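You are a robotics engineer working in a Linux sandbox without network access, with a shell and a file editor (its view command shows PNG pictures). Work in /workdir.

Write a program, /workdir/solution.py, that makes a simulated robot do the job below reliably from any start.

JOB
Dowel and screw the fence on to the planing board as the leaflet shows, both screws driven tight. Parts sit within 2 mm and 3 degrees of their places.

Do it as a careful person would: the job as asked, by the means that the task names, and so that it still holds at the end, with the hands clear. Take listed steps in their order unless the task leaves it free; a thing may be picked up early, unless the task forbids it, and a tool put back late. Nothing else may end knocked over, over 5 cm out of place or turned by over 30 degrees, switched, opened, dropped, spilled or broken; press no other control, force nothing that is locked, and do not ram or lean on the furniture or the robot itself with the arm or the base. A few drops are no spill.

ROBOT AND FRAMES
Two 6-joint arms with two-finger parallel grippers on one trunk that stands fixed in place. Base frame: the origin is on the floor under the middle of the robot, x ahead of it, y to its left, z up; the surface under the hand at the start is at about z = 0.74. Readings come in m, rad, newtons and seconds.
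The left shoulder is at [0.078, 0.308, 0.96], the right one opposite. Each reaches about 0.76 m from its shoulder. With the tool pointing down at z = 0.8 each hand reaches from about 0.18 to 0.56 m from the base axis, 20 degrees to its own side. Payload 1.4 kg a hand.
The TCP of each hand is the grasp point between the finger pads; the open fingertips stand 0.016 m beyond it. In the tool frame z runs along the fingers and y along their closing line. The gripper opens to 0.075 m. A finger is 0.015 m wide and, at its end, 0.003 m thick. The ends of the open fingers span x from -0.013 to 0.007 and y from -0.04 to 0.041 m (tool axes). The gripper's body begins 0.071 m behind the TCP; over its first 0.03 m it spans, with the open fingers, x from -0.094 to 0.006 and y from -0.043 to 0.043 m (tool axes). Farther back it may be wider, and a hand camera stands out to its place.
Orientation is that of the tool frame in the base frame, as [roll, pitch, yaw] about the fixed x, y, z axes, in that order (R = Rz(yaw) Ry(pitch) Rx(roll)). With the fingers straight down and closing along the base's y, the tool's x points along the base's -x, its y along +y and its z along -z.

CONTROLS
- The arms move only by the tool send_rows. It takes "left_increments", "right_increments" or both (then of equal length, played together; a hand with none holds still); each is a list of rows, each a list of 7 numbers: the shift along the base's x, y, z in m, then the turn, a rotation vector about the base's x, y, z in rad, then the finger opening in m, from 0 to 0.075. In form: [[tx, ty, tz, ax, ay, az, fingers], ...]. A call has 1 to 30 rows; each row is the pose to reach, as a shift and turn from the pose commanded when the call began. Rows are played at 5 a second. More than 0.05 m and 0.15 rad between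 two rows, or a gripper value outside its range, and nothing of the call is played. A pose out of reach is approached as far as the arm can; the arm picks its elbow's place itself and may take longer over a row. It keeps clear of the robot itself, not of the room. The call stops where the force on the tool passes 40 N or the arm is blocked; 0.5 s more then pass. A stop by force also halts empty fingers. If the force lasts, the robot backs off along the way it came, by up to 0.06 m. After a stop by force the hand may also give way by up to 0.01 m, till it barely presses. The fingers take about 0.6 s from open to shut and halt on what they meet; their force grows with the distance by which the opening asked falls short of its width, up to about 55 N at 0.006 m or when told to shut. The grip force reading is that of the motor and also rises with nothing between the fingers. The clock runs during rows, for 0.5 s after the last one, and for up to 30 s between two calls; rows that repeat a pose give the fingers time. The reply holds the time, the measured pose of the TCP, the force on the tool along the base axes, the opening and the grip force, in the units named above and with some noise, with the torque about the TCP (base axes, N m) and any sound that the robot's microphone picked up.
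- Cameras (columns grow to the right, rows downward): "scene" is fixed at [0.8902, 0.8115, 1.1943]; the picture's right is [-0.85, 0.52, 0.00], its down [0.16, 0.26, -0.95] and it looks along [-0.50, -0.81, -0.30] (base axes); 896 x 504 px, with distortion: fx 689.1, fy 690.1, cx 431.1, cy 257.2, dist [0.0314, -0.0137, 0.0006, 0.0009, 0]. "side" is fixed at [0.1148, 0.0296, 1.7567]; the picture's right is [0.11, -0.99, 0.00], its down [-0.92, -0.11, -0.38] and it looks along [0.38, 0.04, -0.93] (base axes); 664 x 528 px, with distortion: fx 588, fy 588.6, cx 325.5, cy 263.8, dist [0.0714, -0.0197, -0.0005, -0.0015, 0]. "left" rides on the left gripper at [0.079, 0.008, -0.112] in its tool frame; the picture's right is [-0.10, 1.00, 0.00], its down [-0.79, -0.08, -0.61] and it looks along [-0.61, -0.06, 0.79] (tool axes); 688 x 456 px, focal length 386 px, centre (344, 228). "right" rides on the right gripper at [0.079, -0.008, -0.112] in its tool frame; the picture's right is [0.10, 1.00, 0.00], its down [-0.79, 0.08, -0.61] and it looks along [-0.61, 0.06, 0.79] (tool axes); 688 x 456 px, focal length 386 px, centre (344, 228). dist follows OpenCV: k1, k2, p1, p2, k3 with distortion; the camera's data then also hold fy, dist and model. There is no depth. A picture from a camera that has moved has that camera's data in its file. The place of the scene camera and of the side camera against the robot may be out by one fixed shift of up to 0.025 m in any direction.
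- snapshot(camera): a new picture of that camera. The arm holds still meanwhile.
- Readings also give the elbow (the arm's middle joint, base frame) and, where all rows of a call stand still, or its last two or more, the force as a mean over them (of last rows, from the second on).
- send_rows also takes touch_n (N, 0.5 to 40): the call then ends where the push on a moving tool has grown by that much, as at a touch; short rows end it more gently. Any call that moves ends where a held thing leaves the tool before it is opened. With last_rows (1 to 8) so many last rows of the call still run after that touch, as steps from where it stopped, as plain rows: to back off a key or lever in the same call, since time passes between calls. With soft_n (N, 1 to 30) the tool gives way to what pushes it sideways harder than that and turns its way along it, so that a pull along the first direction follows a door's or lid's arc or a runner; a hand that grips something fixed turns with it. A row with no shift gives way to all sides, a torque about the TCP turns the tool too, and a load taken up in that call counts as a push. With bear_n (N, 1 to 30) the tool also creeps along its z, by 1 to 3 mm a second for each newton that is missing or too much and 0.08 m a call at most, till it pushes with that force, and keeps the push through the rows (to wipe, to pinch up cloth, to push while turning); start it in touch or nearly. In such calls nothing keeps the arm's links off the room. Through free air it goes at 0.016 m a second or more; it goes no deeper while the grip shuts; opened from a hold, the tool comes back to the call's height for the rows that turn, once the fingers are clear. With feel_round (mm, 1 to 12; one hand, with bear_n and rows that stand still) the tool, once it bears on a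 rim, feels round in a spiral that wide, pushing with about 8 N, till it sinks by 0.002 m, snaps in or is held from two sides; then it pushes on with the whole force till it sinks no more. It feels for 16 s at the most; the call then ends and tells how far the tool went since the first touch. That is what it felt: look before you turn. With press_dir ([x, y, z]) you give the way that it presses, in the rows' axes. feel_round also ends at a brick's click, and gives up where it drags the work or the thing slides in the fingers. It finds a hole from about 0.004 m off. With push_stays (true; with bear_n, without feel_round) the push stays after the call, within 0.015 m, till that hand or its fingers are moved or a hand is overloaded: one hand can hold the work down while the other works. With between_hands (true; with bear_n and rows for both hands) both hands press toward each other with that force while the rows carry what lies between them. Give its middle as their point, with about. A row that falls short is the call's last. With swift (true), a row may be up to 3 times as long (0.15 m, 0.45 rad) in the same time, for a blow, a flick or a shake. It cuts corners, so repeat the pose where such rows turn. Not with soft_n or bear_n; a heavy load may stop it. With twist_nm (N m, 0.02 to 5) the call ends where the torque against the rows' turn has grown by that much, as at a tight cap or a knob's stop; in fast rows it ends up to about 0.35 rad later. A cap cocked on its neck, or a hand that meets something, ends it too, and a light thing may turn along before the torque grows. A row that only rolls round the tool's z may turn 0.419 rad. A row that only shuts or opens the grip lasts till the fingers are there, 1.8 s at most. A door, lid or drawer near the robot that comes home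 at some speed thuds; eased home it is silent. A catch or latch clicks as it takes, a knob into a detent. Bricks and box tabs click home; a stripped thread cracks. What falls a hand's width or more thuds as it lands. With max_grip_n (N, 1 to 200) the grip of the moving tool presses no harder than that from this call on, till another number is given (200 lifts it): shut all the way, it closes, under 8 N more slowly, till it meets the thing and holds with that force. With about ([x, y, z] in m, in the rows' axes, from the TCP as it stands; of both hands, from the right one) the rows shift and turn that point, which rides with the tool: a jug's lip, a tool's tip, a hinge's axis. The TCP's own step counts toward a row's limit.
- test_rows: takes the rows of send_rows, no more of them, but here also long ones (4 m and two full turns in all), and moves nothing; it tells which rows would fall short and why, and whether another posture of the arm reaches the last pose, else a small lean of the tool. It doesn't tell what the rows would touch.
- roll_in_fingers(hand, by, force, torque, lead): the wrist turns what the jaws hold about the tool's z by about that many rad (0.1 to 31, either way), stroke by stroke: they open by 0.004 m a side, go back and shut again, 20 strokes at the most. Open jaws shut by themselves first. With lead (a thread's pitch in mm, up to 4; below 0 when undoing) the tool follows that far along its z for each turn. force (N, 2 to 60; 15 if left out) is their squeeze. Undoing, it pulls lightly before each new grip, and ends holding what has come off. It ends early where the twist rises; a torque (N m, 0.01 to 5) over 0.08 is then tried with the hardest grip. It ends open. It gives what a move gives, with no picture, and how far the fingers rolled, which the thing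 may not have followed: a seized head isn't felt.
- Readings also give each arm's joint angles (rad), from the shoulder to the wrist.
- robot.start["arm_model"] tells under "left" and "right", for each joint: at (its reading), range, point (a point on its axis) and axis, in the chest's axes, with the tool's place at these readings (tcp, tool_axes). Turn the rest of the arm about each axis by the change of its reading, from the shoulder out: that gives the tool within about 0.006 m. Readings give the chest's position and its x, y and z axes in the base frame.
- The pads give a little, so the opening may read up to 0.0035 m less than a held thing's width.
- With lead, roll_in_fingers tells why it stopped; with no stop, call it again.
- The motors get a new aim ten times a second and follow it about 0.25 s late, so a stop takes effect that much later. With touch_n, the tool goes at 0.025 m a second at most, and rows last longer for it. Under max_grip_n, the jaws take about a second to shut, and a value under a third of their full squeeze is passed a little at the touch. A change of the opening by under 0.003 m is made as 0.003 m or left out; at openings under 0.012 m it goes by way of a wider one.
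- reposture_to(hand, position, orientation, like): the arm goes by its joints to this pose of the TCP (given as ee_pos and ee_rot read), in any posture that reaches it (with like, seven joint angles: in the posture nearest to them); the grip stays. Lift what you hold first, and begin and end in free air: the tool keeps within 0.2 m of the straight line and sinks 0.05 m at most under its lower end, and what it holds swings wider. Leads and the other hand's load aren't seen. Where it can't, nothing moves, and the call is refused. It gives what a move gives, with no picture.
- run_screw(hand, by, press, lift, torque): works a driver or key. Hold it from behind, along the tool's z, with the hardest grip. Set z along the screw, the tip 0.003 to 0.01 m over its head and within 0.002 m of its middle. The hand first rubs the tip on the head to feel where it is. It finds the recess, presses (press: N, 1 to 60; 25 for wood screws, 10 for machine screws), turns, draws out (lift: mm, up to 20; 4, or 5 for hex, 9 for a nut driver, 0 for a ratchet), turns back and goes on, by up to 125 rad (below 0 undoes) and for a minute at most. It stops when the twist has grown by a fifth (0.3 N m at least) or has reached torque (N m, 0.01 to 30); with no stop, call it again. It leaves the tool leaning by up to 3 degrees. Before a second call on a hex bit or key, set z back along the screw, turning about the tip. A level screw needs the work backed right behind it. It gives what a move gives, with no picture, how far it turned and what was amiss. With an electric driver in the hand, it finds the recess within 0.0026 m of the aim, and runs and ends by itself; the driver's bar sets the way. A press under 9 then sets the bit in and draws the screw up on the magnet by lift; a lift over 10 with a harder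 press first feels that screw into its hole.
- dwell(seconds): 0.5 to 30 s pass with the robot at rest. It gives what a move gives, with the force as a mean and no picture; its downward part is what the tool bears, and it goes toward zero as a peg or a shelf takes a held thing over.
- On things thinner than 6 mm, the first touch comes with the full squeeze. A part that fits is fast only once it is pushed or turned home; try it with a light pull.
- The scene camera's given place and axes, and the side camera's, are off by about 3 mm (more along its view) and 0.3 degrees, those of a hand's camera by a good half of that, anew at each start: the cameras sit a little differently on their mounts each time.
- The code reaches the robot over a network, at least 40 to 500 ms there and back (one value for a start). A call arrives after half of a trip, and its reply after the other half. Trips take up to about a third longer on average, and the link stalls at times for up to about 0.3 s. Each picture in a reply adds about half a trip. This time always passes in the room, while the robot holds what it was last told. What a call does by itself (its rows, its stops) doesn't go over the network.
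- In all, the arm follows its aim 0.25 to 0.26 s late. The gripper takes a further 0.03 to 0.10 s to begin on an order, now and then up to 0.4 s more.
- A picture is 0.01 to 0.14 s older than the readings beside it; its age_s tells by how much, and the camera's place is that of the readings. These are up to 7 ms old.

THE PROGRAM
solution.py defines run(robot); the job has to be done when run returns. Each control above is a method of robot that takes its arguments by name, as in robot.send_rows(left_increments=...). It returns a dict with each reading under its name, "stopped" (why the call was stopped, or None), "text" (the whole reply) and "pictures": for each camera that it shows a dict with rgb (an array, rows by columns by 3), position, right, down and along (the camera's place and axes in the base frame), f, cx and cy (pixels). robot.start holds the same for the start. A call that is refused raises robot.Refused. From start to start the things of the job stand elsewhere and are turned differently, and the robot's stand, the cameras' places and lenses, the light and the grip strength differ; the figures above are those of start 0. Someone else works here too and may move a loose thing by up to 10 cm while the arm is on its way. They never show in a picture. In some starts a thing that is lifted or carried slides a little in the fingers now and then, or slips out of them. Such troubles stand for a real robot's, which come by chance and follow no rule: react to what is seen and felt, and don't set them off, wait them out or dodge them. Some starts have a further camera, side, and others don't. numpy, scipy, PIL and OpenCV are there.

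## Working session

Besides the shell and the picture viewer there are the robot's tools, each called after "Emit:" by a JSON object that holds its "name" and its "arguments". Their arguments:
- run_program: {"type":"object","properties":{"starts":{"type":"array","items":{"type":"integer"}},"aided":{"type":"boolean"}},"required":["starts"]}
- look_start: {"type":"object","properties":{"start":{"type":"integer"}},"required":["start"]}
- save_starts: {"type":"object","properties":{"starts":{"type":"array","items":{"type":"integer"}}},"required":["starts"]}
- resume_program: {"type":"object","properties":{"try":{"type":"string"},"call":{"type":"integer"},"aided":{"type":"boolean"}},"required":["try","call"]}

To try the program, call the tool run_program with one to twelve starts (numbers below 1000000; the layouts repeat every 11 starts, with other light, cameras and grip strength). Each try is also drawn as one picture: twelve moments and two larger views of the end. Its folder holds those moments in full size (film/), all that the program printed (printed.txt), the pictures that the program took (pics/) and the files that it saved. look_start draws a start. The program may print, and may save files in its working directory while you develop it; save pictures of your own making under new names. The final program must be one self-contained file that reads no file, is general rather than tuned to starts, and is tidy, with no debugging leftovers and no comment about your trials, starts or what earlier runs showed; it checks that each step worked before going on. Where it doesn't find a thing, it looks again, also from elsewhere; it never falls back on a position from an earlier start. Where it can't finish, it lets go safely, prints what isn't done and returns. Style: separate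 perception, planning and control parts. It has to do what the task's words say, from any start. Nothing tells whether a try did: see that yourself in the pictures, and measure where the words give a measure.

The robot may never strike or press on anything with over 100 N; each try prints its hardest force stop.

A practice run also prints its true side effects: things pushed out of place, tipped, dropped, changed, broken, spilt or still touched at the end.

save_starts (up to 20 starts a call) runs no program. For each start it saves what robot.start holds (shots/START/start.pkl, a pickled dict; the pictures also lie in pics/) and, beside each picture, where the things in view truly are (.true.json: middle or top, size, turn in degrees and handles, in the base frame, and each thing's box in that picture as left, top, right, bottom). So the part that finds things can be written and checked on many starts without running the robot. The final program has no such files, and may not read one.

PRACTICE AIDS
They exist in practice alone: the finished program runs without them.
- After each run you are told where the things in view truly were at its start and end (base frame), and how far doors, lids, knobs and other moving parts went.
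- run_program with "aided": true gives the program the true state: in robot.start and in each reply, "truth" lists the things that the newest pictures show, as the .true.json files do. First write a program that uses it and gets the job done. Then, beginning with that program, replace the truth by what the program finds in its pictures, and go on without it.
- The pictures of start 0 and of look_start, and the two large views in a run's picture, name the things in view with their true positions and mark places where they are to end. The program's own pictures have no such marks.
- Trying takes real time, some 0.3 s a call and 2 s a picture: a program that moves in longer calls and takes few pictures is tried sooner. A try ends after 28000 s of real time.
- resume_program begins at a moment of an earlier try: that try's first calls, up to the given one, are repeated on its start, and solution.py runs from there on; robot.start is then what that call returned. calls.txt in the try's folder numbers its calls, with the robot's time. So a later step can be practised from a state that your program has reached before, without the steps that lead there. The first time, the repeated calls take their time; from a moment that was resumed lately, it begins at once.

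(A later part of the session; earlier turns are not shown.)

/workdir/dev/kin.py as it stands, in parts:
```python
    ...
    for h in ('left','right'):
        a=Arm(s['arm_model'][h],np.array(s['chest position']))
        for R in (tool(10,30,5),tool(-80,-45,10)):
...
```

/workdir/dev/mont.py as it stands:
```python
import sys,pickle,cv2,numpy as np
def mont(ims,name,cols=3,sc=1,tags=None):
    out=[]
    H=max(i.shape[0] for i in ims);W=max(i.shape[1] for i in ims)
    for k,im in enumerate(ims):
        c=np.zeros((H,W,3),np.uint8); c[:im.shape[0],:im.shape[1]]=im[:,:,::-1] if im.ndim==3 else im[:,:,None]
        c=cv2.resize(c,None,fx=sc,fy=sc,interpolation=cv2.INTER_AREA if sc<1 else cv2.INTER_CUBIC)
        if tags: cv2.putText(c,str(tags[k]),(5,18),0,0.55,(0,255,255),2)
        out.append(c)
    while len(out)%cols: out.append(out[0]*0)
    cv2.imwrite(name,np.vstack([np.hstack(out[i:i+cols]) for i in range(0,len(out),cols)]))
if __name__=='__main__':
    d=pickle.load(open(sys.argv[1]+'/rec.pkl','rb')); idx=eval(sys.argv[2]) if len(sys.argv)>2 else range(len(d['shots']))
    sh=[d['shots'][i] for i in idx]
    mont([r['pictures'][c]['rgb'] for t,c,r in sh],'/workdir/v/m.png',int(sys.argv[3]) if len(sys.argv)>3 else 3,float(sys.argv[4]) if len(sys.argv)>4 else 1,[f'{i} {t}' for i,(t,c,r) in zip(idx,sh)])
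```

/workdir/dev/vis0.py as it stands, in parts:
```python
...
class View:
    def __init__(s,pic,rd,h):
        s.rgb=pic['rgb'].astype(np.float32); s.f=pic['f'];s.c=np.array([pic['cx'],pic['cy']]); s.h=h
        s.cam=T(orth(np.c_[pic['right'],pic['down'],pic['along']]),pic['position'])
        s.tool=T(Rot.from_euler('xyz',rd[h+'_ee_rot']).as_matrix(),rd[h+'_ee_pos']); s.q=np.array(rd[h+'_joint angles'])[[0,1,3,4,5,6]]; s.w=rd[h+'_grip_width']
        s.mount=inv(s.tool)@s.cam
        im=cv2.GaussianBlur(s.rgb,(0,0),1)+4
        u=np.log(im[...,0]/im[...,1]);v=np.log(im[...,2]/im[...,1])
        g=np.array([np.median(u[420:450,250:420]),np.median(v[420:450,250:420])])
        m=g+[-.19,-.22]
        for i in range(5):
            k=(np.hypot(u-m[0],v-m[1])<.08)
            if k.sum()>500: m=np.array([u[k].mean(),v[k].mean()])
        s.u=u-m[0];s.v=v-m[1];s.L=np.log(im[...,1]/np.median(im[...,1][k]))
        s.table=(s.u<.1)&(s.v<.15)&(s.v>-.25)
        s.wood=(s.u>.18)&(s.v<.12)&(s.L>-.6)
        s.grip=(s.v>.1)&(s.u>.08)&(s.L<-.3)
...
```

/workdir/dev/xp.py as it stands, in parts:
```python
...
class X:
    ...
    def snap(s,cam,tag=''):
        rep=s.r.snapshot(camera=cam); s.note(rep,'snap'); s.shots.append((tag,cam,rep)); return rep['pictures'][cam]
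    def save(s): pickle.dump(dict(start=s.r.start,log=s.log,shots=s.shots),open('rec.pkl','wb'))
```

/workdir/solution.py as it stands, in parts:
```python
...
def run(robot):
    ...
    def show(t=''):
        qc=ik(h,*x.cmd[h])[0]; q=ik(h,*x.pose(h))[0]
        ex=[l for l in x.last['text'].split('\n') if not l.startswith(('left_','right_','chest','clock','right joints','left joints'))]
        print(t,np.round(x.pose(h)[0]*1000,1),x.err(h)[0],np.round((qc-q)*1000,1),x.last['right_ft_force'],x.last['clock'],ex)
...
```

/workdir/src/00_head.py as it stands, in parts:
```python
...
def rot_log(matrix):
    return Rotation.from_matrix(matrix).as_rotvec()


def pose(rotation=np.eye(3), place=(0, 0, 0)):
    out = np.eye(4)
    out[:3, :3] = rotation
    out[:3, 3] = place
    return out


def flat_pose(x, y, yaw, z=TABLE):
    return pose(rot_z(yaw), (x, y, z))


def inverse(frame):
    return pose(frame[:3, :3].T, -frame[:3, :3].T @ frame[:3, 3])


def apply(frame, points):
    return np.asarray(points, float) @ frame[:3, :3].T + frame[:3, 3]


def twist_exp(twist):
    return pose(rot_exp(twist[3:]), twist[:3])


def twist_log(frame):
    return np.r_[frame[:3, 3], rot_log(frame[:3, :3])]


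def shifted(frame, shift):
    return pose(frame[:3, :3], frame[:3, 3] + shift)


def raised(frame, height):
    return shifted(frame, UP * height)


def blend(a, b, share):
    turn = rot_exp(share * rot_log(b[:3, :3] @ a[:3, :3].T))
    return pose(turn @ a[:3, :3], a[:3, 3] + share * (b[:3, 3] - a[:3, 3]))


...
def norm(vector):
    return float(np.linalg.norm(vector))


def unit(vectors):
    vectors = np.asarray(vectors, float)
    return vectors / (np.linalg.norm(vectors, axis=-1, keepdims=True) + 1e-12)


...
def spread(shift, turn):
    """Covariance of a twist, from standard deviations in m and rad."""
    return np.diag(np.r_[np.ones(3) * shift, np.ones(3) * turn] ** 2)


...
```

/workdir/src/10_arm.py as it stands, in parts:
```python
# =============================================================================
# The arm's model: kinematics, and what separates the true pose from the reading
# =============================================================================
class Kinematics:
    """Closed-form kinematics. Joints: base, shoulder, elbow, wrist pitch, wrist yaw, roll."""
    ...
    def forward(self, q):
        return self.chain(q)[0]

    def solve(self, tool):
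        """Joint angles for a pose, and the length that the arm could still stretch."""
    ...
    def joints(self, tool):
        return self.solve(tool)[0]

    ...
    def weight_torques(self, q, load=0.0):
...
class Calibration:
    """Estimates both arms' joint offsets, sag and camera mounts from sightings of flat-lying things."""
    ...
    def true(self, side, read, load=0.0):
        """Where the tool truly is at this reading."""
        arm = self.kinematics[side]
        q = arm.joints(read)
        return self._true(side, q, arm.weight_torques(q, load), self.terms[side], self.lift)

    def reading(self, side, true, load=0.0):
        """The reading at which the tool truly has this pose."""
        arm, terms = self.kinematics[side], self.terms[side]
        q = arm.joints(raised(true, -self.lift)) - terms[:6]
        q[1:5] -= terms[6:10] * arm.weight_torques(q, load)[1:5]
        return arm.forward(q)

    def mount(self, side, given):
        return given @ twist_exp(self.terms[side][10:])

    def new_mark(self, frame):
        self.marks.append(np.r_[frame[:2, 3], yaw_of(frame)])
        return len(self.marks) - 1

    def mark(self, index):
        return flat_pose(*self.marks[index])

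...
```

```bash
cd /workdir; cat > src/20_view.py <<'E'

# =============================================================================
# Perception: pictures, and fitting the edges of known shapes to them
# =============================================================================

# A finger, slice by slice from its tip: z, thickness, far x. Its near side is flat.
FINGER = np.array([[0.0180, 0.0012, 0.000], [0.0160, 0.0028, -0.002], [-0.009, 0.006, -0.025],
                   [-0.034, 0.017, -0.051], [-0.052, 0.024, -0.094], [-0.070, 0.025, -0.094]])
FINGER_NEAR = 0.0065
PALM = -0.060


def sample(image, pixels):
    """Bilinear lookup at an array of (column, row) pairs."""
    pixels = np.asarray(pixels, np.float32)
    flat = pixels.reshape(-1, 2)
    padded = np.zeros((-(-len(flat) // 1024) * 1024 or 1024, 2), np.float32)
    padded[:len(flat)] = flat
    found = cv2.remap(image, padded.reshape(-1, 1024, 2), None, cv2.INTER_LINEAR, borderMode=cv2.BORDER_REPLICATE)
    return found.reshape((-1,) + image.shape[2:])[:len(flat)].reshape(pixels.shape[:-1] + image.shape[2:])


def grow(mask, pixels):
    disc = cv2.getStructuringElement(cv2.MORPH_ELLIPSE, (2 * pixels + 1, 2 * pixels + 1))
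    return cv2.dilate(mask.astype(np.uint8), disc) > 0


class View:
    """A hand camera's picture, with its colours told apart and the camera's calibrated pose."""

    def __init__(self, picture, side, read, opening, calibration, load=0.0):
        self.side, self.read, self.opening = side, read, opening
        self.calibration, self.load = calibration, load
        self.rgb = picture["rgb"].astype(np.float32)
        self.linear = (self.rgb / 255) ** 2.2
        self.focal = picture["f"]
        self.centre = np.array([picture["cx"], picture["cy"]]) - 0.5
        self.size = np.array(self.rgb.shape[1::-1])
        u, _, v = np.linalg.svd(np.c_[picture["right"], picture["down"], picture["along"]])
        self.given_mount = inverse(read) @ pose(u @ v, picture["position"])
        self.update()
        self.gripper = self._gripper_mask()
        self.hidden = grow(self.gripper, 5)
        self._classify()

    def update(self):
        """Takes over the latest calibration."""
        self.tool = self.calibration.true(self.side, self.read, self.load)
        self.mount = self.calibration.mount(self.side, self.given_mount)
        self.camera = self.tool @ self.mount

    def pixels(self, in_camera):
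        return self.focal * in_camera[..., :2] / np.maximum(in_camera[..., 2:], 1e-3) + self.centre

    def project(self, points):
        return self.pixels(apply(inverse(self.camera), points))

    def project_held(self, in_tool):
        return self.pixels(apply(inverse(self.mount), in_tool))

    def rays(self, pixels):
        flat = (np.asarray(pixels, float) - self.centre) / self.focal
        return unit(np.concatenate([flat, np.ones_like(flat[..., :1])], -1)) @ self.camera[:3, :3].T

    def on_level(self, pixels, height):
        """The points at that height which the pixels show."""
        rays = self.rays(pixels)
        return self.camera[:3, 3] + rays * ((height - self.camera[2, 3]) / np.minimum(rays[..., 2:], -1e-3))

    def shows(self, pixels, border=3):
        inside = np.all((pixels >= border) & (pixels <= self.size - 1 - border), -1)
        return inside & (sample(self.hidden.astype(np.float32), pixels) < 0.5)

    def outline(self, pixels):
        """Mask of the convex hull of some pixels."""
        mask = np.zeros(self.rgb.shape[:2], np.uint8)
        corners = np.round(np.clip(np.reshape(pixels, (-1, 2)), -4000, 4000)).astype(np.int32)
        cv2.fillConvexPoly(mask, cv2.convexHull(corners), 1)
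        return mask > 0

    def _gripper_mask(self):
        mask = self.outline(self.project_held(list(itertools.product((-0.094, FINGER_NEAR), (-0.046, 0.046), (-0.09, PALM)))))
        for sign in (-1, 1):
            for slab in zip(FINGER, FINGER[1:]):
                corners = [(x, sign * (self.opening / 2 + y), z)
                           for z, thick, far in slab for x in (far, FINGER_NEAR) for y in (0, thick)]
                mask |= self.outline(self.project_held(corners))
        return mask

    def _classify(self):
        """Colours as log ratios against the bench's green, which takes out the camera's cast."""
        smooth = cv2.GaussianBlur(self.rgb, (0, 0), 0.9) + 4
        red, blue = np.log(smooth[..., 0] / smooth[..., 1]), np.log(smooth[..., 2] / smooth[..., 1])
        palm = self.project_held(np.mgrid[0.006:0.007:1, -0.03:0.03:30j, -0.08:-0.072:6j].reshape(3, -1).T)
        green = np.array([np.median(sample(red, palm)) - 0.19, np.median(sample(blue, palm)) - 0.22])
        level = 3 * np.median(sample(smooth[..., 1].copy(), palm))
        for _ in range(5):
            near = (np.hypot(red - green[0], blue - green[1]) < 0.08) & ~self.hidden
            if near.sum() > 1500:
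                green = np.array([red[near].mean(), blue[near].mean()])
                level = np.median(smooth[..., 1][near])
        self.red, self.blue = red - green[0], blue - green[1]
        self.light = np.log(smooth[..., 1] / level)
        seen = ~self.gripper
        self.bench = seen & (np.abs(self.red) < 0.11) & (self.blue < 0.16) & (self.blue > -0.3)
        self.floor = seen & (self.blue > 0.4) & (self.red < 0.1)
        self.walnut = seen & (self.red + 0.55 * self.blue > 0.37) & (self.red > 0.27) & (self.light < 0.25)
        self.wood = seen & (self.red > 0.16) & (self.blue < 0.14) & ~self.walnut


class Shape:
    """Points along the sharp edges of a solid. Each has the normal of the face it bounds and a way out of that face."""

    def __init__(self):
        self.points, self.normals, self.outward = (np.zeros((0, 3)) for _ in range(3))
        self.rim = np.zeros(0, bool)

    def _add(self, points, normal, outward, rim):
        self.points = np.r_[self.points, points]
        self.normals = np.r_[self.normals, np.broadcast_to(normal, points.shape)]
        self.outward = np.r_[self.outward, np.broadcast_to(outward, points.shape)]
        self.rim = np.r_[self.rim, np.full(len(points), rim)]

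    def edge(self, a, b, normal, outward, pitch=0.005):
        count = max(3, int(norm(np.subtract(b, a)) / pitch))
        share = (np.arange(count)[:, None] + 0.5) / count
        self._add(np.add(a, share * np.subtract(b, a)), normal, outward, False)

    def face(self, low, high, normal, pitch=0.005, skip=()):
        """The four edges of an axis-parallel face."""
        axes = [k for k in range(3) if normal[k] == 0]
        for across, along in (axes, axes[::-1]):
            for sign, level in ((-1, low[across]), (1, high[across])):
                a, b, outward = np.array(low, float), np.array(high, float), np.eye(3)[across] * sign
                a[across] = b[across] = level
                if not any(np.allclose(outward, way) for way in skip):
                    self.edge(a, b, normal, outward, pitch)

    def hole(self, centre, radius, count=12):
        angles = np.arange(count) * 2 * np.pi / count
        ring = np.c_[np.cos(angles), np.sin(angles), np.zeros(count)]
        self._add(np.add(centre, radius * ring), UP, -ring, True)


class Fit:
    """A shape's pose in the tool frame, and how well the picture bears it out."""

    def __init__(self, view, in_tool, information, expected, matched, scatter):
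        self.in_tool, self.information, self.world = in_tool, information, view.tool @ in_tool
        self.expected, self.matched, self.scatter = expected, matched, scatter
        self.share = matched / max(expected, 1)


def find_edges(view, pixels, across, reach, inside, outside):
    """Looks along each normal for the step from an inside to an outside mask; gives its offset and whether it was found."""
    steps = np.arange(-reach - 3, reach + 3.01, 0.5)
    line = pixels[:, None] + steps[None, :, None] * across[:, None]
    along = across[:, None, ::-1] * [1, -1]
    colour = sum(sample(view.linear, line + k * along) for k in (-1, 0, 1)) / 3
    change = colour[:, 2:] - colour[:, :-2]
    root = np.sqrt(colour + 1e-3)
    strength = np.linalg.norm(root[:, 2:] - root[:, :-2], axis=-1)
    peak = np.zeros_like(strength, bool)
    peak[:, 5:-5] = (strength[:, 5:-5] >= strength[:, 4:-6]) & (strength[:, 5:-5] >= strength[:, 6:-4])
    middle = line[:, 1:-1]
    peak &= sample(inside, middle - 2.2 * across[:, None]) > 0.5
    peak &= sample(outside, middle + 2.2 * across[:, None]) > 0.5
    score = peak * np.minimum(strength, 0.15) * np.exp(-0.5 * (steps[1:-1] / reach) ** 2)
    best, rows = np.clip(np.argmax(score, 1), 4, score.shape[1] - 5), np.arange(len(pixels))
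    window = change[rows[:, None], best[:, None] + np.arange(-4, 5)]
    weights = np.einsum("nkc,nc->nk", window, unit(window[:, 4]))
    weights = np.maximum(weights - 0.35 * weights[:, 4:5], 0)
    weights[:, 5:] *= np.cumprod(weights[:, 5:] > 0, 1)
    weights[:, 3::-1] *= np.cumprod(weights[:, 3::-1] > 0, 1)
    offset = steps[1:-1][best] + 0.5 * (weights @ np.arange(-4, 5)) / (weights.sum(1) + 1e-12)
    return offset, (score[rows, best] > 0) & (strength[rows, best] > 0.018)


def fit_shape(view, shape, in_tool, covariance, inside, outside=None, reaches=(8, 5, 3, 2, 2), covered=None):
    """Refines a shape's pose in the tool frame from its edges, with a Gaussian prior on a twist about the TCP."""
    prior, start = np.linalg.inv(covariance), in_tool
    to_camera = inverse(view.mount)
    inside = inside.astype(np.float32)
    outside = np.ones_like(inside) if outside is None else outside.astype(np.float32)
    anything = np.ones_like(inside)
    for reach in reaches:
        frame = to_camera @ in_tool
        points = apply(frame, shape.points)
        normals, outward = shape.normals @ frame[:3, :3].T, shape.outward @ frame[:3, :3].T
        pixels = view.pixels(points)
        tangent = unit(view.pixels(points + 1e-4 * np.cross(normals, outward)) - pixels)
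        across = tangent[:, ::-1] * [1, -1]
        across *= np.sign(np.sum((view.pixels(points + 1e-4 * outward) - pixels) * across, 1))[:, None]
        use = (np.sum(unit(points) * normals, 1) < -0.08) & (points[:, 2] > 0.03) & view.shows(pixels)
        use &= ~shape.rim | (reach <= 3)
        if covered is not None:
            use &= sample(covered.astype(np.float32), pixels) < 0.5
        if use.sum() < 6:
            return Fit(view, start, np.zeros((6, 6)), int(use.sum()), 0, 9.0)
        pixels, across, rim = pixels[use], across[use], shape.rim[use]
        offset, found = find_edges(view, pixels, across, reach, inside, outside)
        if rim.any():
            offset[rim], found[rim] = find_edges(view, pixels[rim], across[rim], reach, inside, anything)
        edges = pixels + offset[:, None] * across
        found &= view.shows(edges)
        for _ in range(3):
            held = apply(in_tool, shape.points[use])
            seen = apply(to_camera, held)
            miss = np.sum((view.pixels(seen) - edges) * across, 1)
            pull = np.c_[across, -np.sum(across * seen[:, :2], 1) / seen[:, 2]] * (view.focal / seen[:, 2:]) @ to_camera[:3, :3]
            jacobian = np.c_[pull, np.cross(held, pull)]
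            weight = found / (1 + (miss / (0.25 * reach)) ** 2) / 0.5 ** 2
            information = jacobian.T @ (jacobian * weight[:, None])
            gradient = jacobian.T @ (weight * miss) + prior @ twist_log(in_tool @ inverse(start))
            in_tool = twist_exp(-np.linalg.solve(information + prior, gradient)) @ in_tool
    good = found & (np.abs(miss) < 0.9)
    fit = Fit(view, in_tool, information, int(use.sum()), int(good.sum()), np.median(np.abs(miss[found])) if found.any() else 9.0)
    fit.edges, fit.good = edges, good
    return fit


def align_roughly(view, shape, in_tool, covariance, evidence, margins=(0.02, 0.015, 0.011, 0.008, 0.006, 0.004, 0.003)):
    """Cross-entropy search for the pose at which the outline has evidence inside it and none outside."""
    random = np.random.default_rng(0)
    keep = np.flatnonzero(~shape.rim)[::2]
    to_camera, mean = inverse(view.mount), np.zeros(6)
    scale = view.focal / norm(apply(to_camera, in_tool[:3, 3]))
    for margin in margins:
        blurred = cv2.GaussianBlur(evidence.astype(np.float32), (0, 0), 0.4 * margin * scale)
        blurred[[0, -1]] = blurred[:, [0, -1]] = 0
        twists = random.multivariate_normal(mean, covariance, 500)
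        turns = Rotation.from_rotvec(twists[:, 3:]).as_matrix()
        score = 0
        for sign in (1, -1):
            points = apply(in_tool, shape.points[keep] - sign * margin * shape.outward[keep])
            moved = points @ turns.transpose(0, 2, 1) + twists[:, None, :3]
            score = score + sign * sample(blurred, view.pixels(apply(to_camera, moved))).sum(1)
        best = twists[np.argsort(-score)[:35]]
        mean, covariance = best.mean(0), 1.4 * np.cov(best.T) + 1e-12 * np.eye(6)
    return twist_exp(mean) @ in_tool

E
cat > src/22_things.py <<'E'

# The parts, each in a frame whose origin is under its middle.
BED_SIZE = np.array([0.19, 0.26, 0.024])
BED_STEP, BED_REBATE = -0.045, 0.016
FENCE_SEAT = pose(place=(0.025, -0.085, BED_SIZE[2]))
DOWEL_HOLES = apply(FENCE_SEAT, [(-0.053, 0, 0), (0.053, 0, 0)])
PILOT_HOLES = apply(FENCE_SEAT, [(-0.020, 0, 0), (0.020, 0, 0)])
FENCE_SIZE = np.array([0.14, 0.04, 0.022])
STAND_SIZE = np.array([0.12, 0.03, 0.032])
BLOCK_SIZE = np.array([0.19, 0.07, 0.07])
DOWEL_RADIUS, DOWEL_LENGTH = 0.004, 0.030


def bed_shape():
    shape = Shape()
    x, y, z = BED_SIZE * (0.5, 0.5, 1)
    shape.face((BED_STEP, -y, z), (x, y, z), UP)
    shape.face((-x, -y, BED_REBATE), (BED_STEP, y, BED_REBATE), UP, skip=[(1, 0, 0)])
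    for centre in DOWEL_HOLES:
        shape.hole(centre, DOWEL_RADIUS)
    for centre in PILOT_HOLES:
        shape.hole(centre, 0.00135, 6)
    return shape


BED = bed_shape()

E
cat > src/40_hand.py <<'E'

# =============================================================================
# Control: one arm
# =============================================================================

class Link:
    """The robot's calls, with the latest readings kept."""

    def __init__(self, robot):
        self.robot = robot
        self.readings = dict(robot.start)

    def call(self, name, **arguments):
        reply = getattr(self.robot, name)(**arguments)
        self.readings.update(reply)
        return reply


class Hand:
    """Moves one tool. Goals are true poses in the base frame; the calibration turns them into readings."""

    STIFFNESS = 700.0
    FRICTION_BAND = np.array([0.0025, 0.006, 0.005, 0.006, 0.005, 0.004])

    def __init__(self, link, side, kinematics, calibration):
        self.link, self.side, self.arm, self.calibration = link, side, kinematics, calibration
        self.command = self.read
        self.asked = min(self.opening, 0.075)
        self.bias = np.zeros(6)
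        self.load = 0.0

    def _reading(self, name):
        return self.link.readings[f"{self.side}_{name}"]

    @property
    def read(self):
        return pose(Rotation.from_euler("xyz", self._reading("ee_rot")).as_matrix(), self._reading("ee_pos"))

    @property
    def tool(self):
        return self.calibration.true(self.side, self.read, self.load)

    @property
    def force(self):
        return np.array(self._reading("ft_force"))

    @property
    def opening(self):
        return self._reading("grip_width")

    def reading_for(self, goal):
        return self.calibration.reading(self.side, goal, self.load)

    def room(self, goal):
        return min(self.arm.room(goal) + 0.01, self.arm.room(self.reading_for(goal)))

    def look(self):
        picture = self.link.call("snapshot", camera=self.side)["pictures"][self.side]
        return View(picture, self.side, self.read, self.opening, self.calibration, self.load)

    def play(self, commands, opening=None, **options):
        """Sends commanded poses as rows. Tells whether they all ran; if not, the command is taken from the readings."""
        if opening is not None:
            self.asked = opening
        while commands:
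            rows = [[*(c[:3, 3] - self.command[:3, 3]), *rot_log(c[:3, :3] @ self.command[:3, :3].T), self.asked]
                    for c in commands[:30]]
            count = next((k for k, row in enumerate(rows) if norm(row[3:6]) > 2.4), len(rows))
            before = self.arm.joints(self.read)
            self.reply = self.link.call("send_rows", **{f"{self.side}_increments": np.array(rows[:count]).tolist()}, **options)
            self.command, commands = commands[count - 1], commands[count:]
            cut = bool(self.reply["stopped"]) or "out of reach" in self.reply["text"]
            if cut or "bear_n" in options:
                self.command = shifted(self.read, -self.force / self.STIFFNESS)
                self.bias[:] = 0
                return not cut
            self._observe_friction(before)
        return True

    def _observe_friction(self, before):
        """A joint that has just moved trails its command by its friction band; the rest is bias."""
        q = self.arm.joints(self.read)
        lead = self.arm.joints(self.command) - q
        moved = np.abs(q - before) > 0.002
        self.bias += 0.6 * moved * (lead - np.sign(q - before) * self.FRICTION_BAND - self.bias)
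        self.bias = np.clip(self.bias, lead - 1.6 * self.FRICTION_BAND, lead + 1.6 * self.FRICTION_BAND)

    def _command_for(self, goal, way=None):
        """The command that brings the joints to the goal against their friction, coming from the pose way."""
        q = self.arm.joints(self.reading_for(goal))
        step = q - self.arm.joints(self.read if way is None else self.reading_for(way))
        slack = np.clip(self.arm.joints(self.command) - self.arm.joints(self.read) - self.bias, -self.FRICTION_BAND, self.FRICTION_BAND)
        share = np.clip(np.abs(step) / 0.0012, 0, 1)
        return self.arm.forward(q + self.bias + share * np.sign(step) * self.FRICTION_BAND + (1 - share) * 0.5 * slack)

    @staticmethod
    def _paced(path, step, turn):
        """Rows along a dense path, easing in and out."""
        cost = np.r_[0, np.cumsum([max(d / step, a / turn) + 1e-9 for d, a in map(gap, path, path[1:])])]
        count = int(np.ceil(cost[-1] + min(2.0, cost[-1])))
        speed = np.minimum(1, np.minimum(np.arange(count) + 0.7, np.arange(count)[::-1] + 0.3) / 2)
        marks = np.interp(np.cumsum(speed) / speed.sum() * cost[-1], cost, np.arange(len(path)))
        return [blend(path[min(int(m), len(path) - 2)], path[min(int(m), len(path) - 2) + 1], m - min(int(m), len(path) - 2)) for m in marks]

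    def follow(self, goals, opening=None, step=0.035, turn=0.125):
        """Runs through a dense path of true poses."""
        path = [self.command] + [self.reading_for(goal) for goal in goals[:-1]] + [self._command_for(goals[-1], goals[-2])]
        return self.play(self._paced(path, step, turn), opening)

    def line(self, goal, opening=None, step=0.015, turn=0.08, **options):
        """Straight to the goal."""
        return self.play(self._paced([self.command, self._command_for(goal)], step, turn), opening, **options)

    def settle(self, goal, within=0.0005, tries=6):
        """Corrects until the readings put the tool at the goal."""
        for _ in range(tries):
            distance, angle = gap(self.tool, goal)
            if distance < within and angle < 0.25 * DEG + 3 * within:
                return True
            self.line(goal)
        return gap(self.tool, goal)[0] < 2 * within

    def nudge(self, shift, step=0.01, hold=0, **options):
        """Shifts the command itself, as in contact."""
        count = max(1, int(np.ceil(norm(shift) / step)))
        rows = [shifted(self.command, np.multiply(shift, (k + 1) / count)) for k in range(count)]
        return self.play(rows + rows[-1:] * hold, **options)

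    def grip(self, opening, **options):
        self.play([self.command] * 4, opening, **options)
        return self.opening

E
cat > dev/build.py <<'E'
import glob,sys
src=''.join(open(f).read() for f in sorted(glob.glob('/workdir/src/*.py')))
open('/workdir/dev/sol.py','w').write(src)
if len(sys.argv)>1 and sys.argv[1]=='final': open('/workdir/solution.py','w').write(src)
elif len(sys.argv)>1:
    open('/workdir/solution.py','w').write(src+'\n'+open('/workdir/dev/harness.py').read()+'\n'+open(sys.argv[1]).read())
E
cat > dev/harness.py <<'E'
import pickle,time,os,traceback
np.set_printoptions(precision=4,suppress=True,linewidth=170)
class Rec:
    def __init__(s,robot): s.r=robot; s.start=robot.start; s.Refused=robot.Refused; s.calls=[]; s.f=open('log.pkl','wb'); s.put('start',{},robot.start)
    def put(s,n,a,rep):
        r={k:v for k,v in rep.items() if k!='pictures'}
        r['pictures']={c:{**p,'rgb':cv2.imencode('.png',p['rgb'],[cv2.IMWRITE_PNG_COMPRESSION,1])[1]} for c,p in rep.get('pictures',{}).items()}
        pickle.dump((n,a,r),s.f); s.f.flush(); s.calls.append(n)
    def __getattr__(s,n):
        def f(**a):
            rep=getattr(s.r,n)(**a); s.put(n,a,rep); return rep
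        return f
def extra(rep): return [l for l in rep['text'].split('\n') if not l.startswith(('left_','right_','chest','clock','right joints','left joints'))]
def mm(v,n=1): return np.round(np.asarray(v)*1000,n)
def dg(v,n=2): return np.round(np.asarray(v)/DEG,n)
def truth(link,name,cam='side'):
    return [t for t in link.call('snapshot',camera=cam)['truth'] if t['name'].startswith(name)]
def setup(robot,state=None):
    rec=Rec(robot); link=Link(rec)
    if state is None:
        kin={s:Kinematics(robot.start['arm_model'][s],robot.start['chest position']) for s in ('left','right')}
        cal=Calibration(kin); H={s:Hand(link,s,kin[s],cal) for s in kin}; return rec,link,cal,H,{}
    S=pickle.load(open(state,'rb')); kin={}
    for s in S['kin']: kin[s]=Kinematics.__new__(Kinematics); kin[s].__dict__=S['kin'][s]
    cal=Calibration(kin); cal.__dict__.update(S['cal']); link.readings={**S['readings'],**robot.start}; H={s:Hand(link,s,kin[s],cal) for s in kin}
    for s in H: H[s].__dict__.update(S['hands'][s])
    return rec,link,cal,H,S['extra']
def checkpoint(rec,link,cal,H,extra={}):
    n=len(rec.calls)-1; print('CHECKPOINT',n)
    pickle.dump(dict(kin={s:k.__dict__ for s,k in cal.kinematics.items()},cal={k:v for k,v in cal.__dict__.items() if k!='kinematics'},readings={k:v for k,v in link.readings.items() if k!='pictures'},
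       hands={s:{k:getattr(h,k) for k in ('command','asked','bias','load')} for s,h in H.items()},extra=extra),open(f'state{n}.pkl','wb'))
def jmove(h,goal,opening=None):
    a,b=h.arm.joints(h.tool),h.arm.joints(goal)
    if h.room(goal)<0: print('NO ROOM',h.room(goal))
    ok=h.follow([h.arm.forward(a+(b-a)*t) for t in np.linspace(0,1,12)[1:]],opening)
    if not ok: print('CUT',extra(h.reply))
def see_bed(h,cal,first=False):
    v=h.look(); X=inverse(v.tool)@cal.mark(0)
    n=sum(s[0]==h.side for s in cal.sightings)
    C=spread(.01,3*DEG) if n==0 else spread(.004,1*DEG)
    X=align_roughly(v,BED,X,C,v.wood*1.-v.bench)
    f=fit_shape(v,BED,X,C,v.wood); e=twist_log(f.in_tool@inverse(inverse(v.tool)@cal.mark(0)))
    print('bed',h.side,f.matched,f.expected,round(f.scatter,2),mm(e[:3]),dg(e[3:]))
    if f.share>.6: cal.add(v,0,f)
    return v,f
def calibrate(robot,link,cal,H,left=False):
    t=[t for t in robot.start['truth'] if 'bed' in t['name']][0]
    B=flat_pose(*t['centre'][:2],(t['yaw']-90)*DEG); cal.new_mark(B); c=raised(B,.024)[:3,3]
    for s,L in (('right',[(0,0,0,.33),(10,25,0,.27),(50,-10,10,.26),(105,-30,0,.22),(-30,10,0,.26)]),('left',[(-30,5,0,.33),(-60,25,0,.3),(-20,10,-15,.3)] if left else [])):
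        for yaw,tilt,side,d in L:
            R=aim(yaw*DEG,tilt*DEG,side*DEG); p=c-d*R@[-.42,0,.907]-R@[.079,0,-.112]
            while H[s].room(pose(R,p))<.01: p[:2]+=unit((H[s].arm.base-p)[:2])*.01
            jmove(H[s],pose(R,p),.075); see_bed(H[s],cal)
        if left and s=='right': jmove(H[s],pose(aim(0,10*DEG),[.32,-.33,.98]))
    print('bed mark',cal.marks[0],'true',t['centre'],t['yaw'])
E
cat > dev/log.py <<'E'
import sys,pickle,cv2,numpy as np,glob
sys.path.insert(0,'/workdir/dev')
from mont import mont
def load(path):
    out=[];f=open(path+'/log.pkl','rb')
    while True:
        try: out.append(pickle.load(f))
        except EOFError: return out
def pic(p): return {**p,'rgb':cv2.imdecode(p['rgb'],1)}
def last(k=1): return sorted(glob.glob('/workdir/runs/*'))[-k]
if __name__=='__main__':
    path=sys.argv[1] if sys.argv[1]!='-' else last()
    L=load(path); sh=[(i,a['camera'],r['pictures'][a['camera']]) for i,(n,a,r) in enumerate(L) if n=='snapshot']
    print(path,' '.join(f'{i}{c[0:2]}' for i,c,p in sh))
    sel=eval(sys.argv[2]); sh=sh[sel] if isinstance(sel,slice) else [s for s in sh if s[0] in sel]
    crop=eval(sys.argv[5]) if len(sys.argv)>5 else (0,0,999,999)
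    mont([pic(p)['rgb'][crop[1]:crop[3],crop[0]:crop[2]] for i,c,p in sh],'/workdir/v/m.png',int(sys.argv[3]),float(sys.argv[4]),[f'{i}{c}' for i,c,p in sh])
E
cat > dev/e1.py <<'E'
def run(robot):
    rec,link,cal,H,_=setup(robot); h=H['right']
    t0=time.process_time(); calibrate(robot,link,cal,H); print('cpu',time.process_time()-t0)
    B=cal.mark(0)
    checkpoint(rec,link,cal,H)
    g=pose(aim(100*DEG,-30*DEG),apply(B,DOWEL_HOLES[1]+[0,0,.05]))
    jmove(h,g,0.0); rng=np.random.default_rng(0)
    for k in range(8):
        out=[]
        for i in range(4):
            out.append(mm(h.tool[:3,3]-g[:3,3])); h.line(g)
        print(*out,dg(gap(h.tool,g)[1]),mm(h.bias,0))
        g=shifted(g,rng.normal(0,.002,3)); h.line(g)
    see_bed(h,cal)
    B=cal.mark(0)
    for yaw,tilt,p in ((10,0,(0,0)),(10,30,(0.03,0)),(10,60,(-.025,0)),(100,-25,(.03,0))):
        R=aim(yaw*DEG,tilt*DEG); top=apply(B,[*p,.024]); corner=np.array([.0065 if tilt>=0 else -.002,0,.016])
        g=pose(R,top-R@corner)
        jmove(h,raised(g,.05)); h.line(raised(g,.008)); h.settle(raised(g,.008))
        ok=h.nudge([0,0,-.02],step=.002,touch_n=3); a=h.tool; F=h.force
        h.nudge([0,0,-.003],hold=3)
        print('touch',tilt,ok,mm(a[:3,3]-g[:3,3]),F,mm(h.tool[:3,3]-g[:3,3]),h.force)
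        h.look(); h.line(raised(g,.05))
E
python3 dev/build.py dev/e1.py; cd dev; python3 -c "
from sol import *
import pickle
s=pickle.load(open('../shots/0/start.pkl','rb'))
for h in ('left','right'):
    k=Kinematics(s['arm_model'][h],s['chest position']); T=pose(Rotation.from_euler('xyz',s[h+'_ee_rot']).as_matrix(),s[h+'_ee_pos']); q=k.joints(T); print(k.__dict__,q,gap(k.forward(q),T),k.weight_torques(q))
"
```

```text
{'base': array([0.0598, 0.3   , 0.9598]), 'shoulder': np.float64(0.02001242327279048), 'upper': np.float64(0.26395629776972496), 'fore': array([0.2449727 , 0.06004954]), 'wrist': np.float64(0.07402736125169423), 'hand': array([0.04399841, 0.        , 0.16629388]), 'low': array([-3.01942   , -1.53589   ,  0.03491   , -1.53589   , -1.53588633,
       -2.05949   ]), 'high': array([2.58309   , 2.05949   , 3.05433   , 1.53589   , 1.53589367,
       2.05949   ])} [0.41967097 0.10232397 1.80890725 1.23020178 0.02247266 0.41917278] (5.551115123125783e-17, 2.6791893458590213e-16) [ 0.00000000e+00  5.78378742e+00  4.92417309e+00  2.60040224e-04
 -1.21241030e-02 -3.22404457e-18]
{'base': array([ 0.0598, -0.3   ,  0.9598]), 'shoulder': np.float64(0.020009241663810455), 'upper': np.float64(0.2640284296519546), 'fore': array([0.24499463, 0.05997811]), 'wrist': np.float64(0.07405162857916425), 'hand': array([0.04408764, 0.        , 0.1662491 ]), 'low': array([-2.58309   , -1.53589   ,  0.03491   , -1.53589   , -1.53589367,
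       -2.05949   ]), 'high': array([3.01942   , 2.05949   , 3.05433   , 1.53589   , 1.53588633,
       2.05949   ])} [0.24749006 0.19000304 1.69029186 1.25774607 0.00590328 0.2470866 ] (2.2887833992611187e-16, 2.6882322079358855e-17) [ 0.00000000e+00  6.53243281e+00  4.94261495e+00  5.78642352e-03
 -3.18507685e-03  9.60773590e-19]
```

Emit:
{"name": "run_program", "arguments": {"starts": [0], "aided": true}}

```text
start 0: the program ran to its end; ended at 145 s after 101 calls; force stops 0; side effects: none; picture: runs/005_start0/film.png
truly, at the start (base frame, m): rebated birch bed middle [0.449, -0.182, 0.752], turned 95.0 degrees; walnut fence middle [0.638, 0.02, 0.751], turned -179.0 degrees; wooden dowel middle [0.609, -0.084, 0.744], turned 139.0 degrees; wooden dowel middle [0.605, 0.083, 0.744], turned 42.0 degrees; wood screw middle [0.443, 0.083, 0.763], turned 11.0 degrees; wood screw middle [0.473, 0.088, 0.763], turned 11.0 degrees; walnut peg middle [0.405, 0.321, 0.765], turned 90.0 degrees; walnut peg middle [0.405, 0.289, 0.765], turned 90.0 degrees; walnut peg middle [0.405, 0.257, 0.765], turned 90.0 degrees; peg block middle [0.405, 0.273, 0.751], turned -90.0 degrees; electric cross screwdriver middle [0.567, -0.371, 0.899], turned 0.0 degrees; walnut peg middle [0.405, 0.225, 0.765], turned 90.0 degrees; way bar (green end pushed in: it drives in; red: o middle [0.567, -0.376, 0.848], slid to 0.005 (shut -0.005, open 0.005); electric cross screwdriver shaft middle [0.567, -0.37, 0.795], turned to 0.0 degrees (shut 0.0, open 360.0); cross screwdriver middle [0.651, -0.37, 0.841], turned 0.0 degrees; tool block middle [0.61, -0.37, 0.775], turned 0.0 degrees
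truly, at the end (base frame, m): rebated birch bed middle [0.449, -0.182, 0.752], turned 95.0 degrees; walnut fence middle [0.638, 0.02, 0.751], turned -179.0 degrees; wooden dowel middle [0.609, -0.084, 0.744], turned 139.0 degrees; wooden dowel middle [0.605, 0.083, 0.744], turned 42.0 degrees; wood screw middle [0.443, 0.083, 0.763], turned 11.0 degrees; wood screw middle [0.473, 0.088, 0.763], turned 11.0 degrees; electric cross screwdriver shaft middle [0.567, -0.37, 0.795], turned to 0.0 degrees (shut 0.0, open 360.0); way bar (green end pushed in: it drives in; red: o middle [0.567, -0.376, 0.848], slid to 0.005 (shut -0.005, open 0.005); electric cross screwdriver middle [0.567, -0.371, 0.899], turned 0.0 degrees; tool block middle [0.61, -0.37, 0.775], turned 0.0 degrees; walnut peg middle [0.405, 0.321, 0.765], turned 90.0 degrees; cross screwdriver middle [0.651, -0.37, 0.841], turned 0.0 degrees; walnut peg middle [0.405, 0.289, 0.765], turned 90.0 degrees; screw stand middle [0.429, 0.079, 0.756], turned 11.0 degrees; walnut peg middle [0.405, 0.257, 0.765], turned 90.0 degrees; peg block middle [0.405, 0.273, 0.751], turned -90.0 degrees
truly, parts that move: way bar (green end pushed in: it drives in; red: o slides from -5 (shut) to 5 (open) mm: 5 at the start, 5 to 5 on the way, 5 at the end; electric cross screwdriver shaft turns from 0 (shut) to 360 (open) degrees: 0 at the start, 0 to 0 on the way, 0 at the end
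bed right 171 171 0.07 [ 6.3 -0.6  4.7] [0.68 1.2  2.28]
bed right 211 212 0.05 [-0.3 -1.2  0.9] [-0.97 -0.1   0.36]
bed right 182 182 0.03 [ 2.4 -1.7 -0.2] [-0.1   0.18  0.07]
bed right 89 93 0.05 [11.   1.9  5.2] [ 0.3  -0.24 -0.26]
bed right 190 190 0.03 [-1.3  0.2 -0.3] [-0.17 -0.06  0.34]
bed mark [ 0.4492 -0.1837  0.0925] true [0.449, -0.182, 0.752] 95.0
cpu 0.81781298
CHECKPOINT 11
[-0.6  0.2  3.1] [-0.7  0.4 -1.3] [0.1 0.4 0.1] [-0.3  0.7 -2.1] 0.44 [ 1.  4. -4.  2. -1. -3.]
[-0.4  0.8 -1.8] [1.5 1.2 2.2] [0.5 0.6 0.4] [-0.9 -0.9  0.6] 0.54 [-2. -7. 13. -2.  0. -3.]
[-3.2 -1.4 -3. ] [-0.3  0.   1.6] [-0.7  0.1 -0.3] [-0.1 -0.5  1. ] 0.44 [-3. -5. -3.  3.  2. -2.]
[ 0.5 -0.9  2.8] [-0.2 -0.1 -1. ] [ 0.7 -0.4 -0.1] [-1.4  0.3  1.5] 0.4 [ 1. -2.  3. -3. -2. -2.]
[ 0.6  0.6 -1. ] [-0.7 -0.3  1.3] [ 0.1 -0.4 -1.8] [2.  1.8 3.9] 0.26 [ 1. -5.  6. -0. -2. -2.]
[-2.  -0.7 -2.5] [ 0.2 -0.9  2.6] [-0.3  0.5 -1.1] [-1.  -1.2 -0.3] 0.5 [ 0. -2.  3.  3.  2.  1.]
[-2.  -0.9 -2.9] [3.1 0.1 3.3] [-2.3  0.5 -2.2] [-1.1 -1.9 -0.1] 1.26 [-1. -4.  7.  4. -2.  2.]
[ 0.8 -1.2  0.9] [-1.2 -0.4  0.1] [-2.2 -0.7 -1.8] [-0.7 -1.4 -0.1] 0.42 [ 0. -1. -9. 12.  2. -1.]
bed right 126 127 0.06 [ 0.2 -0.   0.2] [-0.05  0.1   0.09]
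touch 0 False [ 2.  -0.4  9.3] [0.3 0.4 0.4] [ 1.7 -0.3  8. ] [0.9 0.5 1.5]
touch 30 False [ 0.2 -2.1  4.6] [1.  0.  0.3] [ 0.9 -2.5  4.5] [-0.7  0.2 -0.1]
touch 60 False [ 1.4 -0.1  9.7] [ 0.2  0.4 -0.8] [2.8 0.7 8.1] [-1.1  0.3  0.9]
touch -25 False [ 0.6 -1.4  3.1] [1.6 1.4 1. ] [ 0.2 -1.5  2.9] [-1.2 -0.6  0.7]
```

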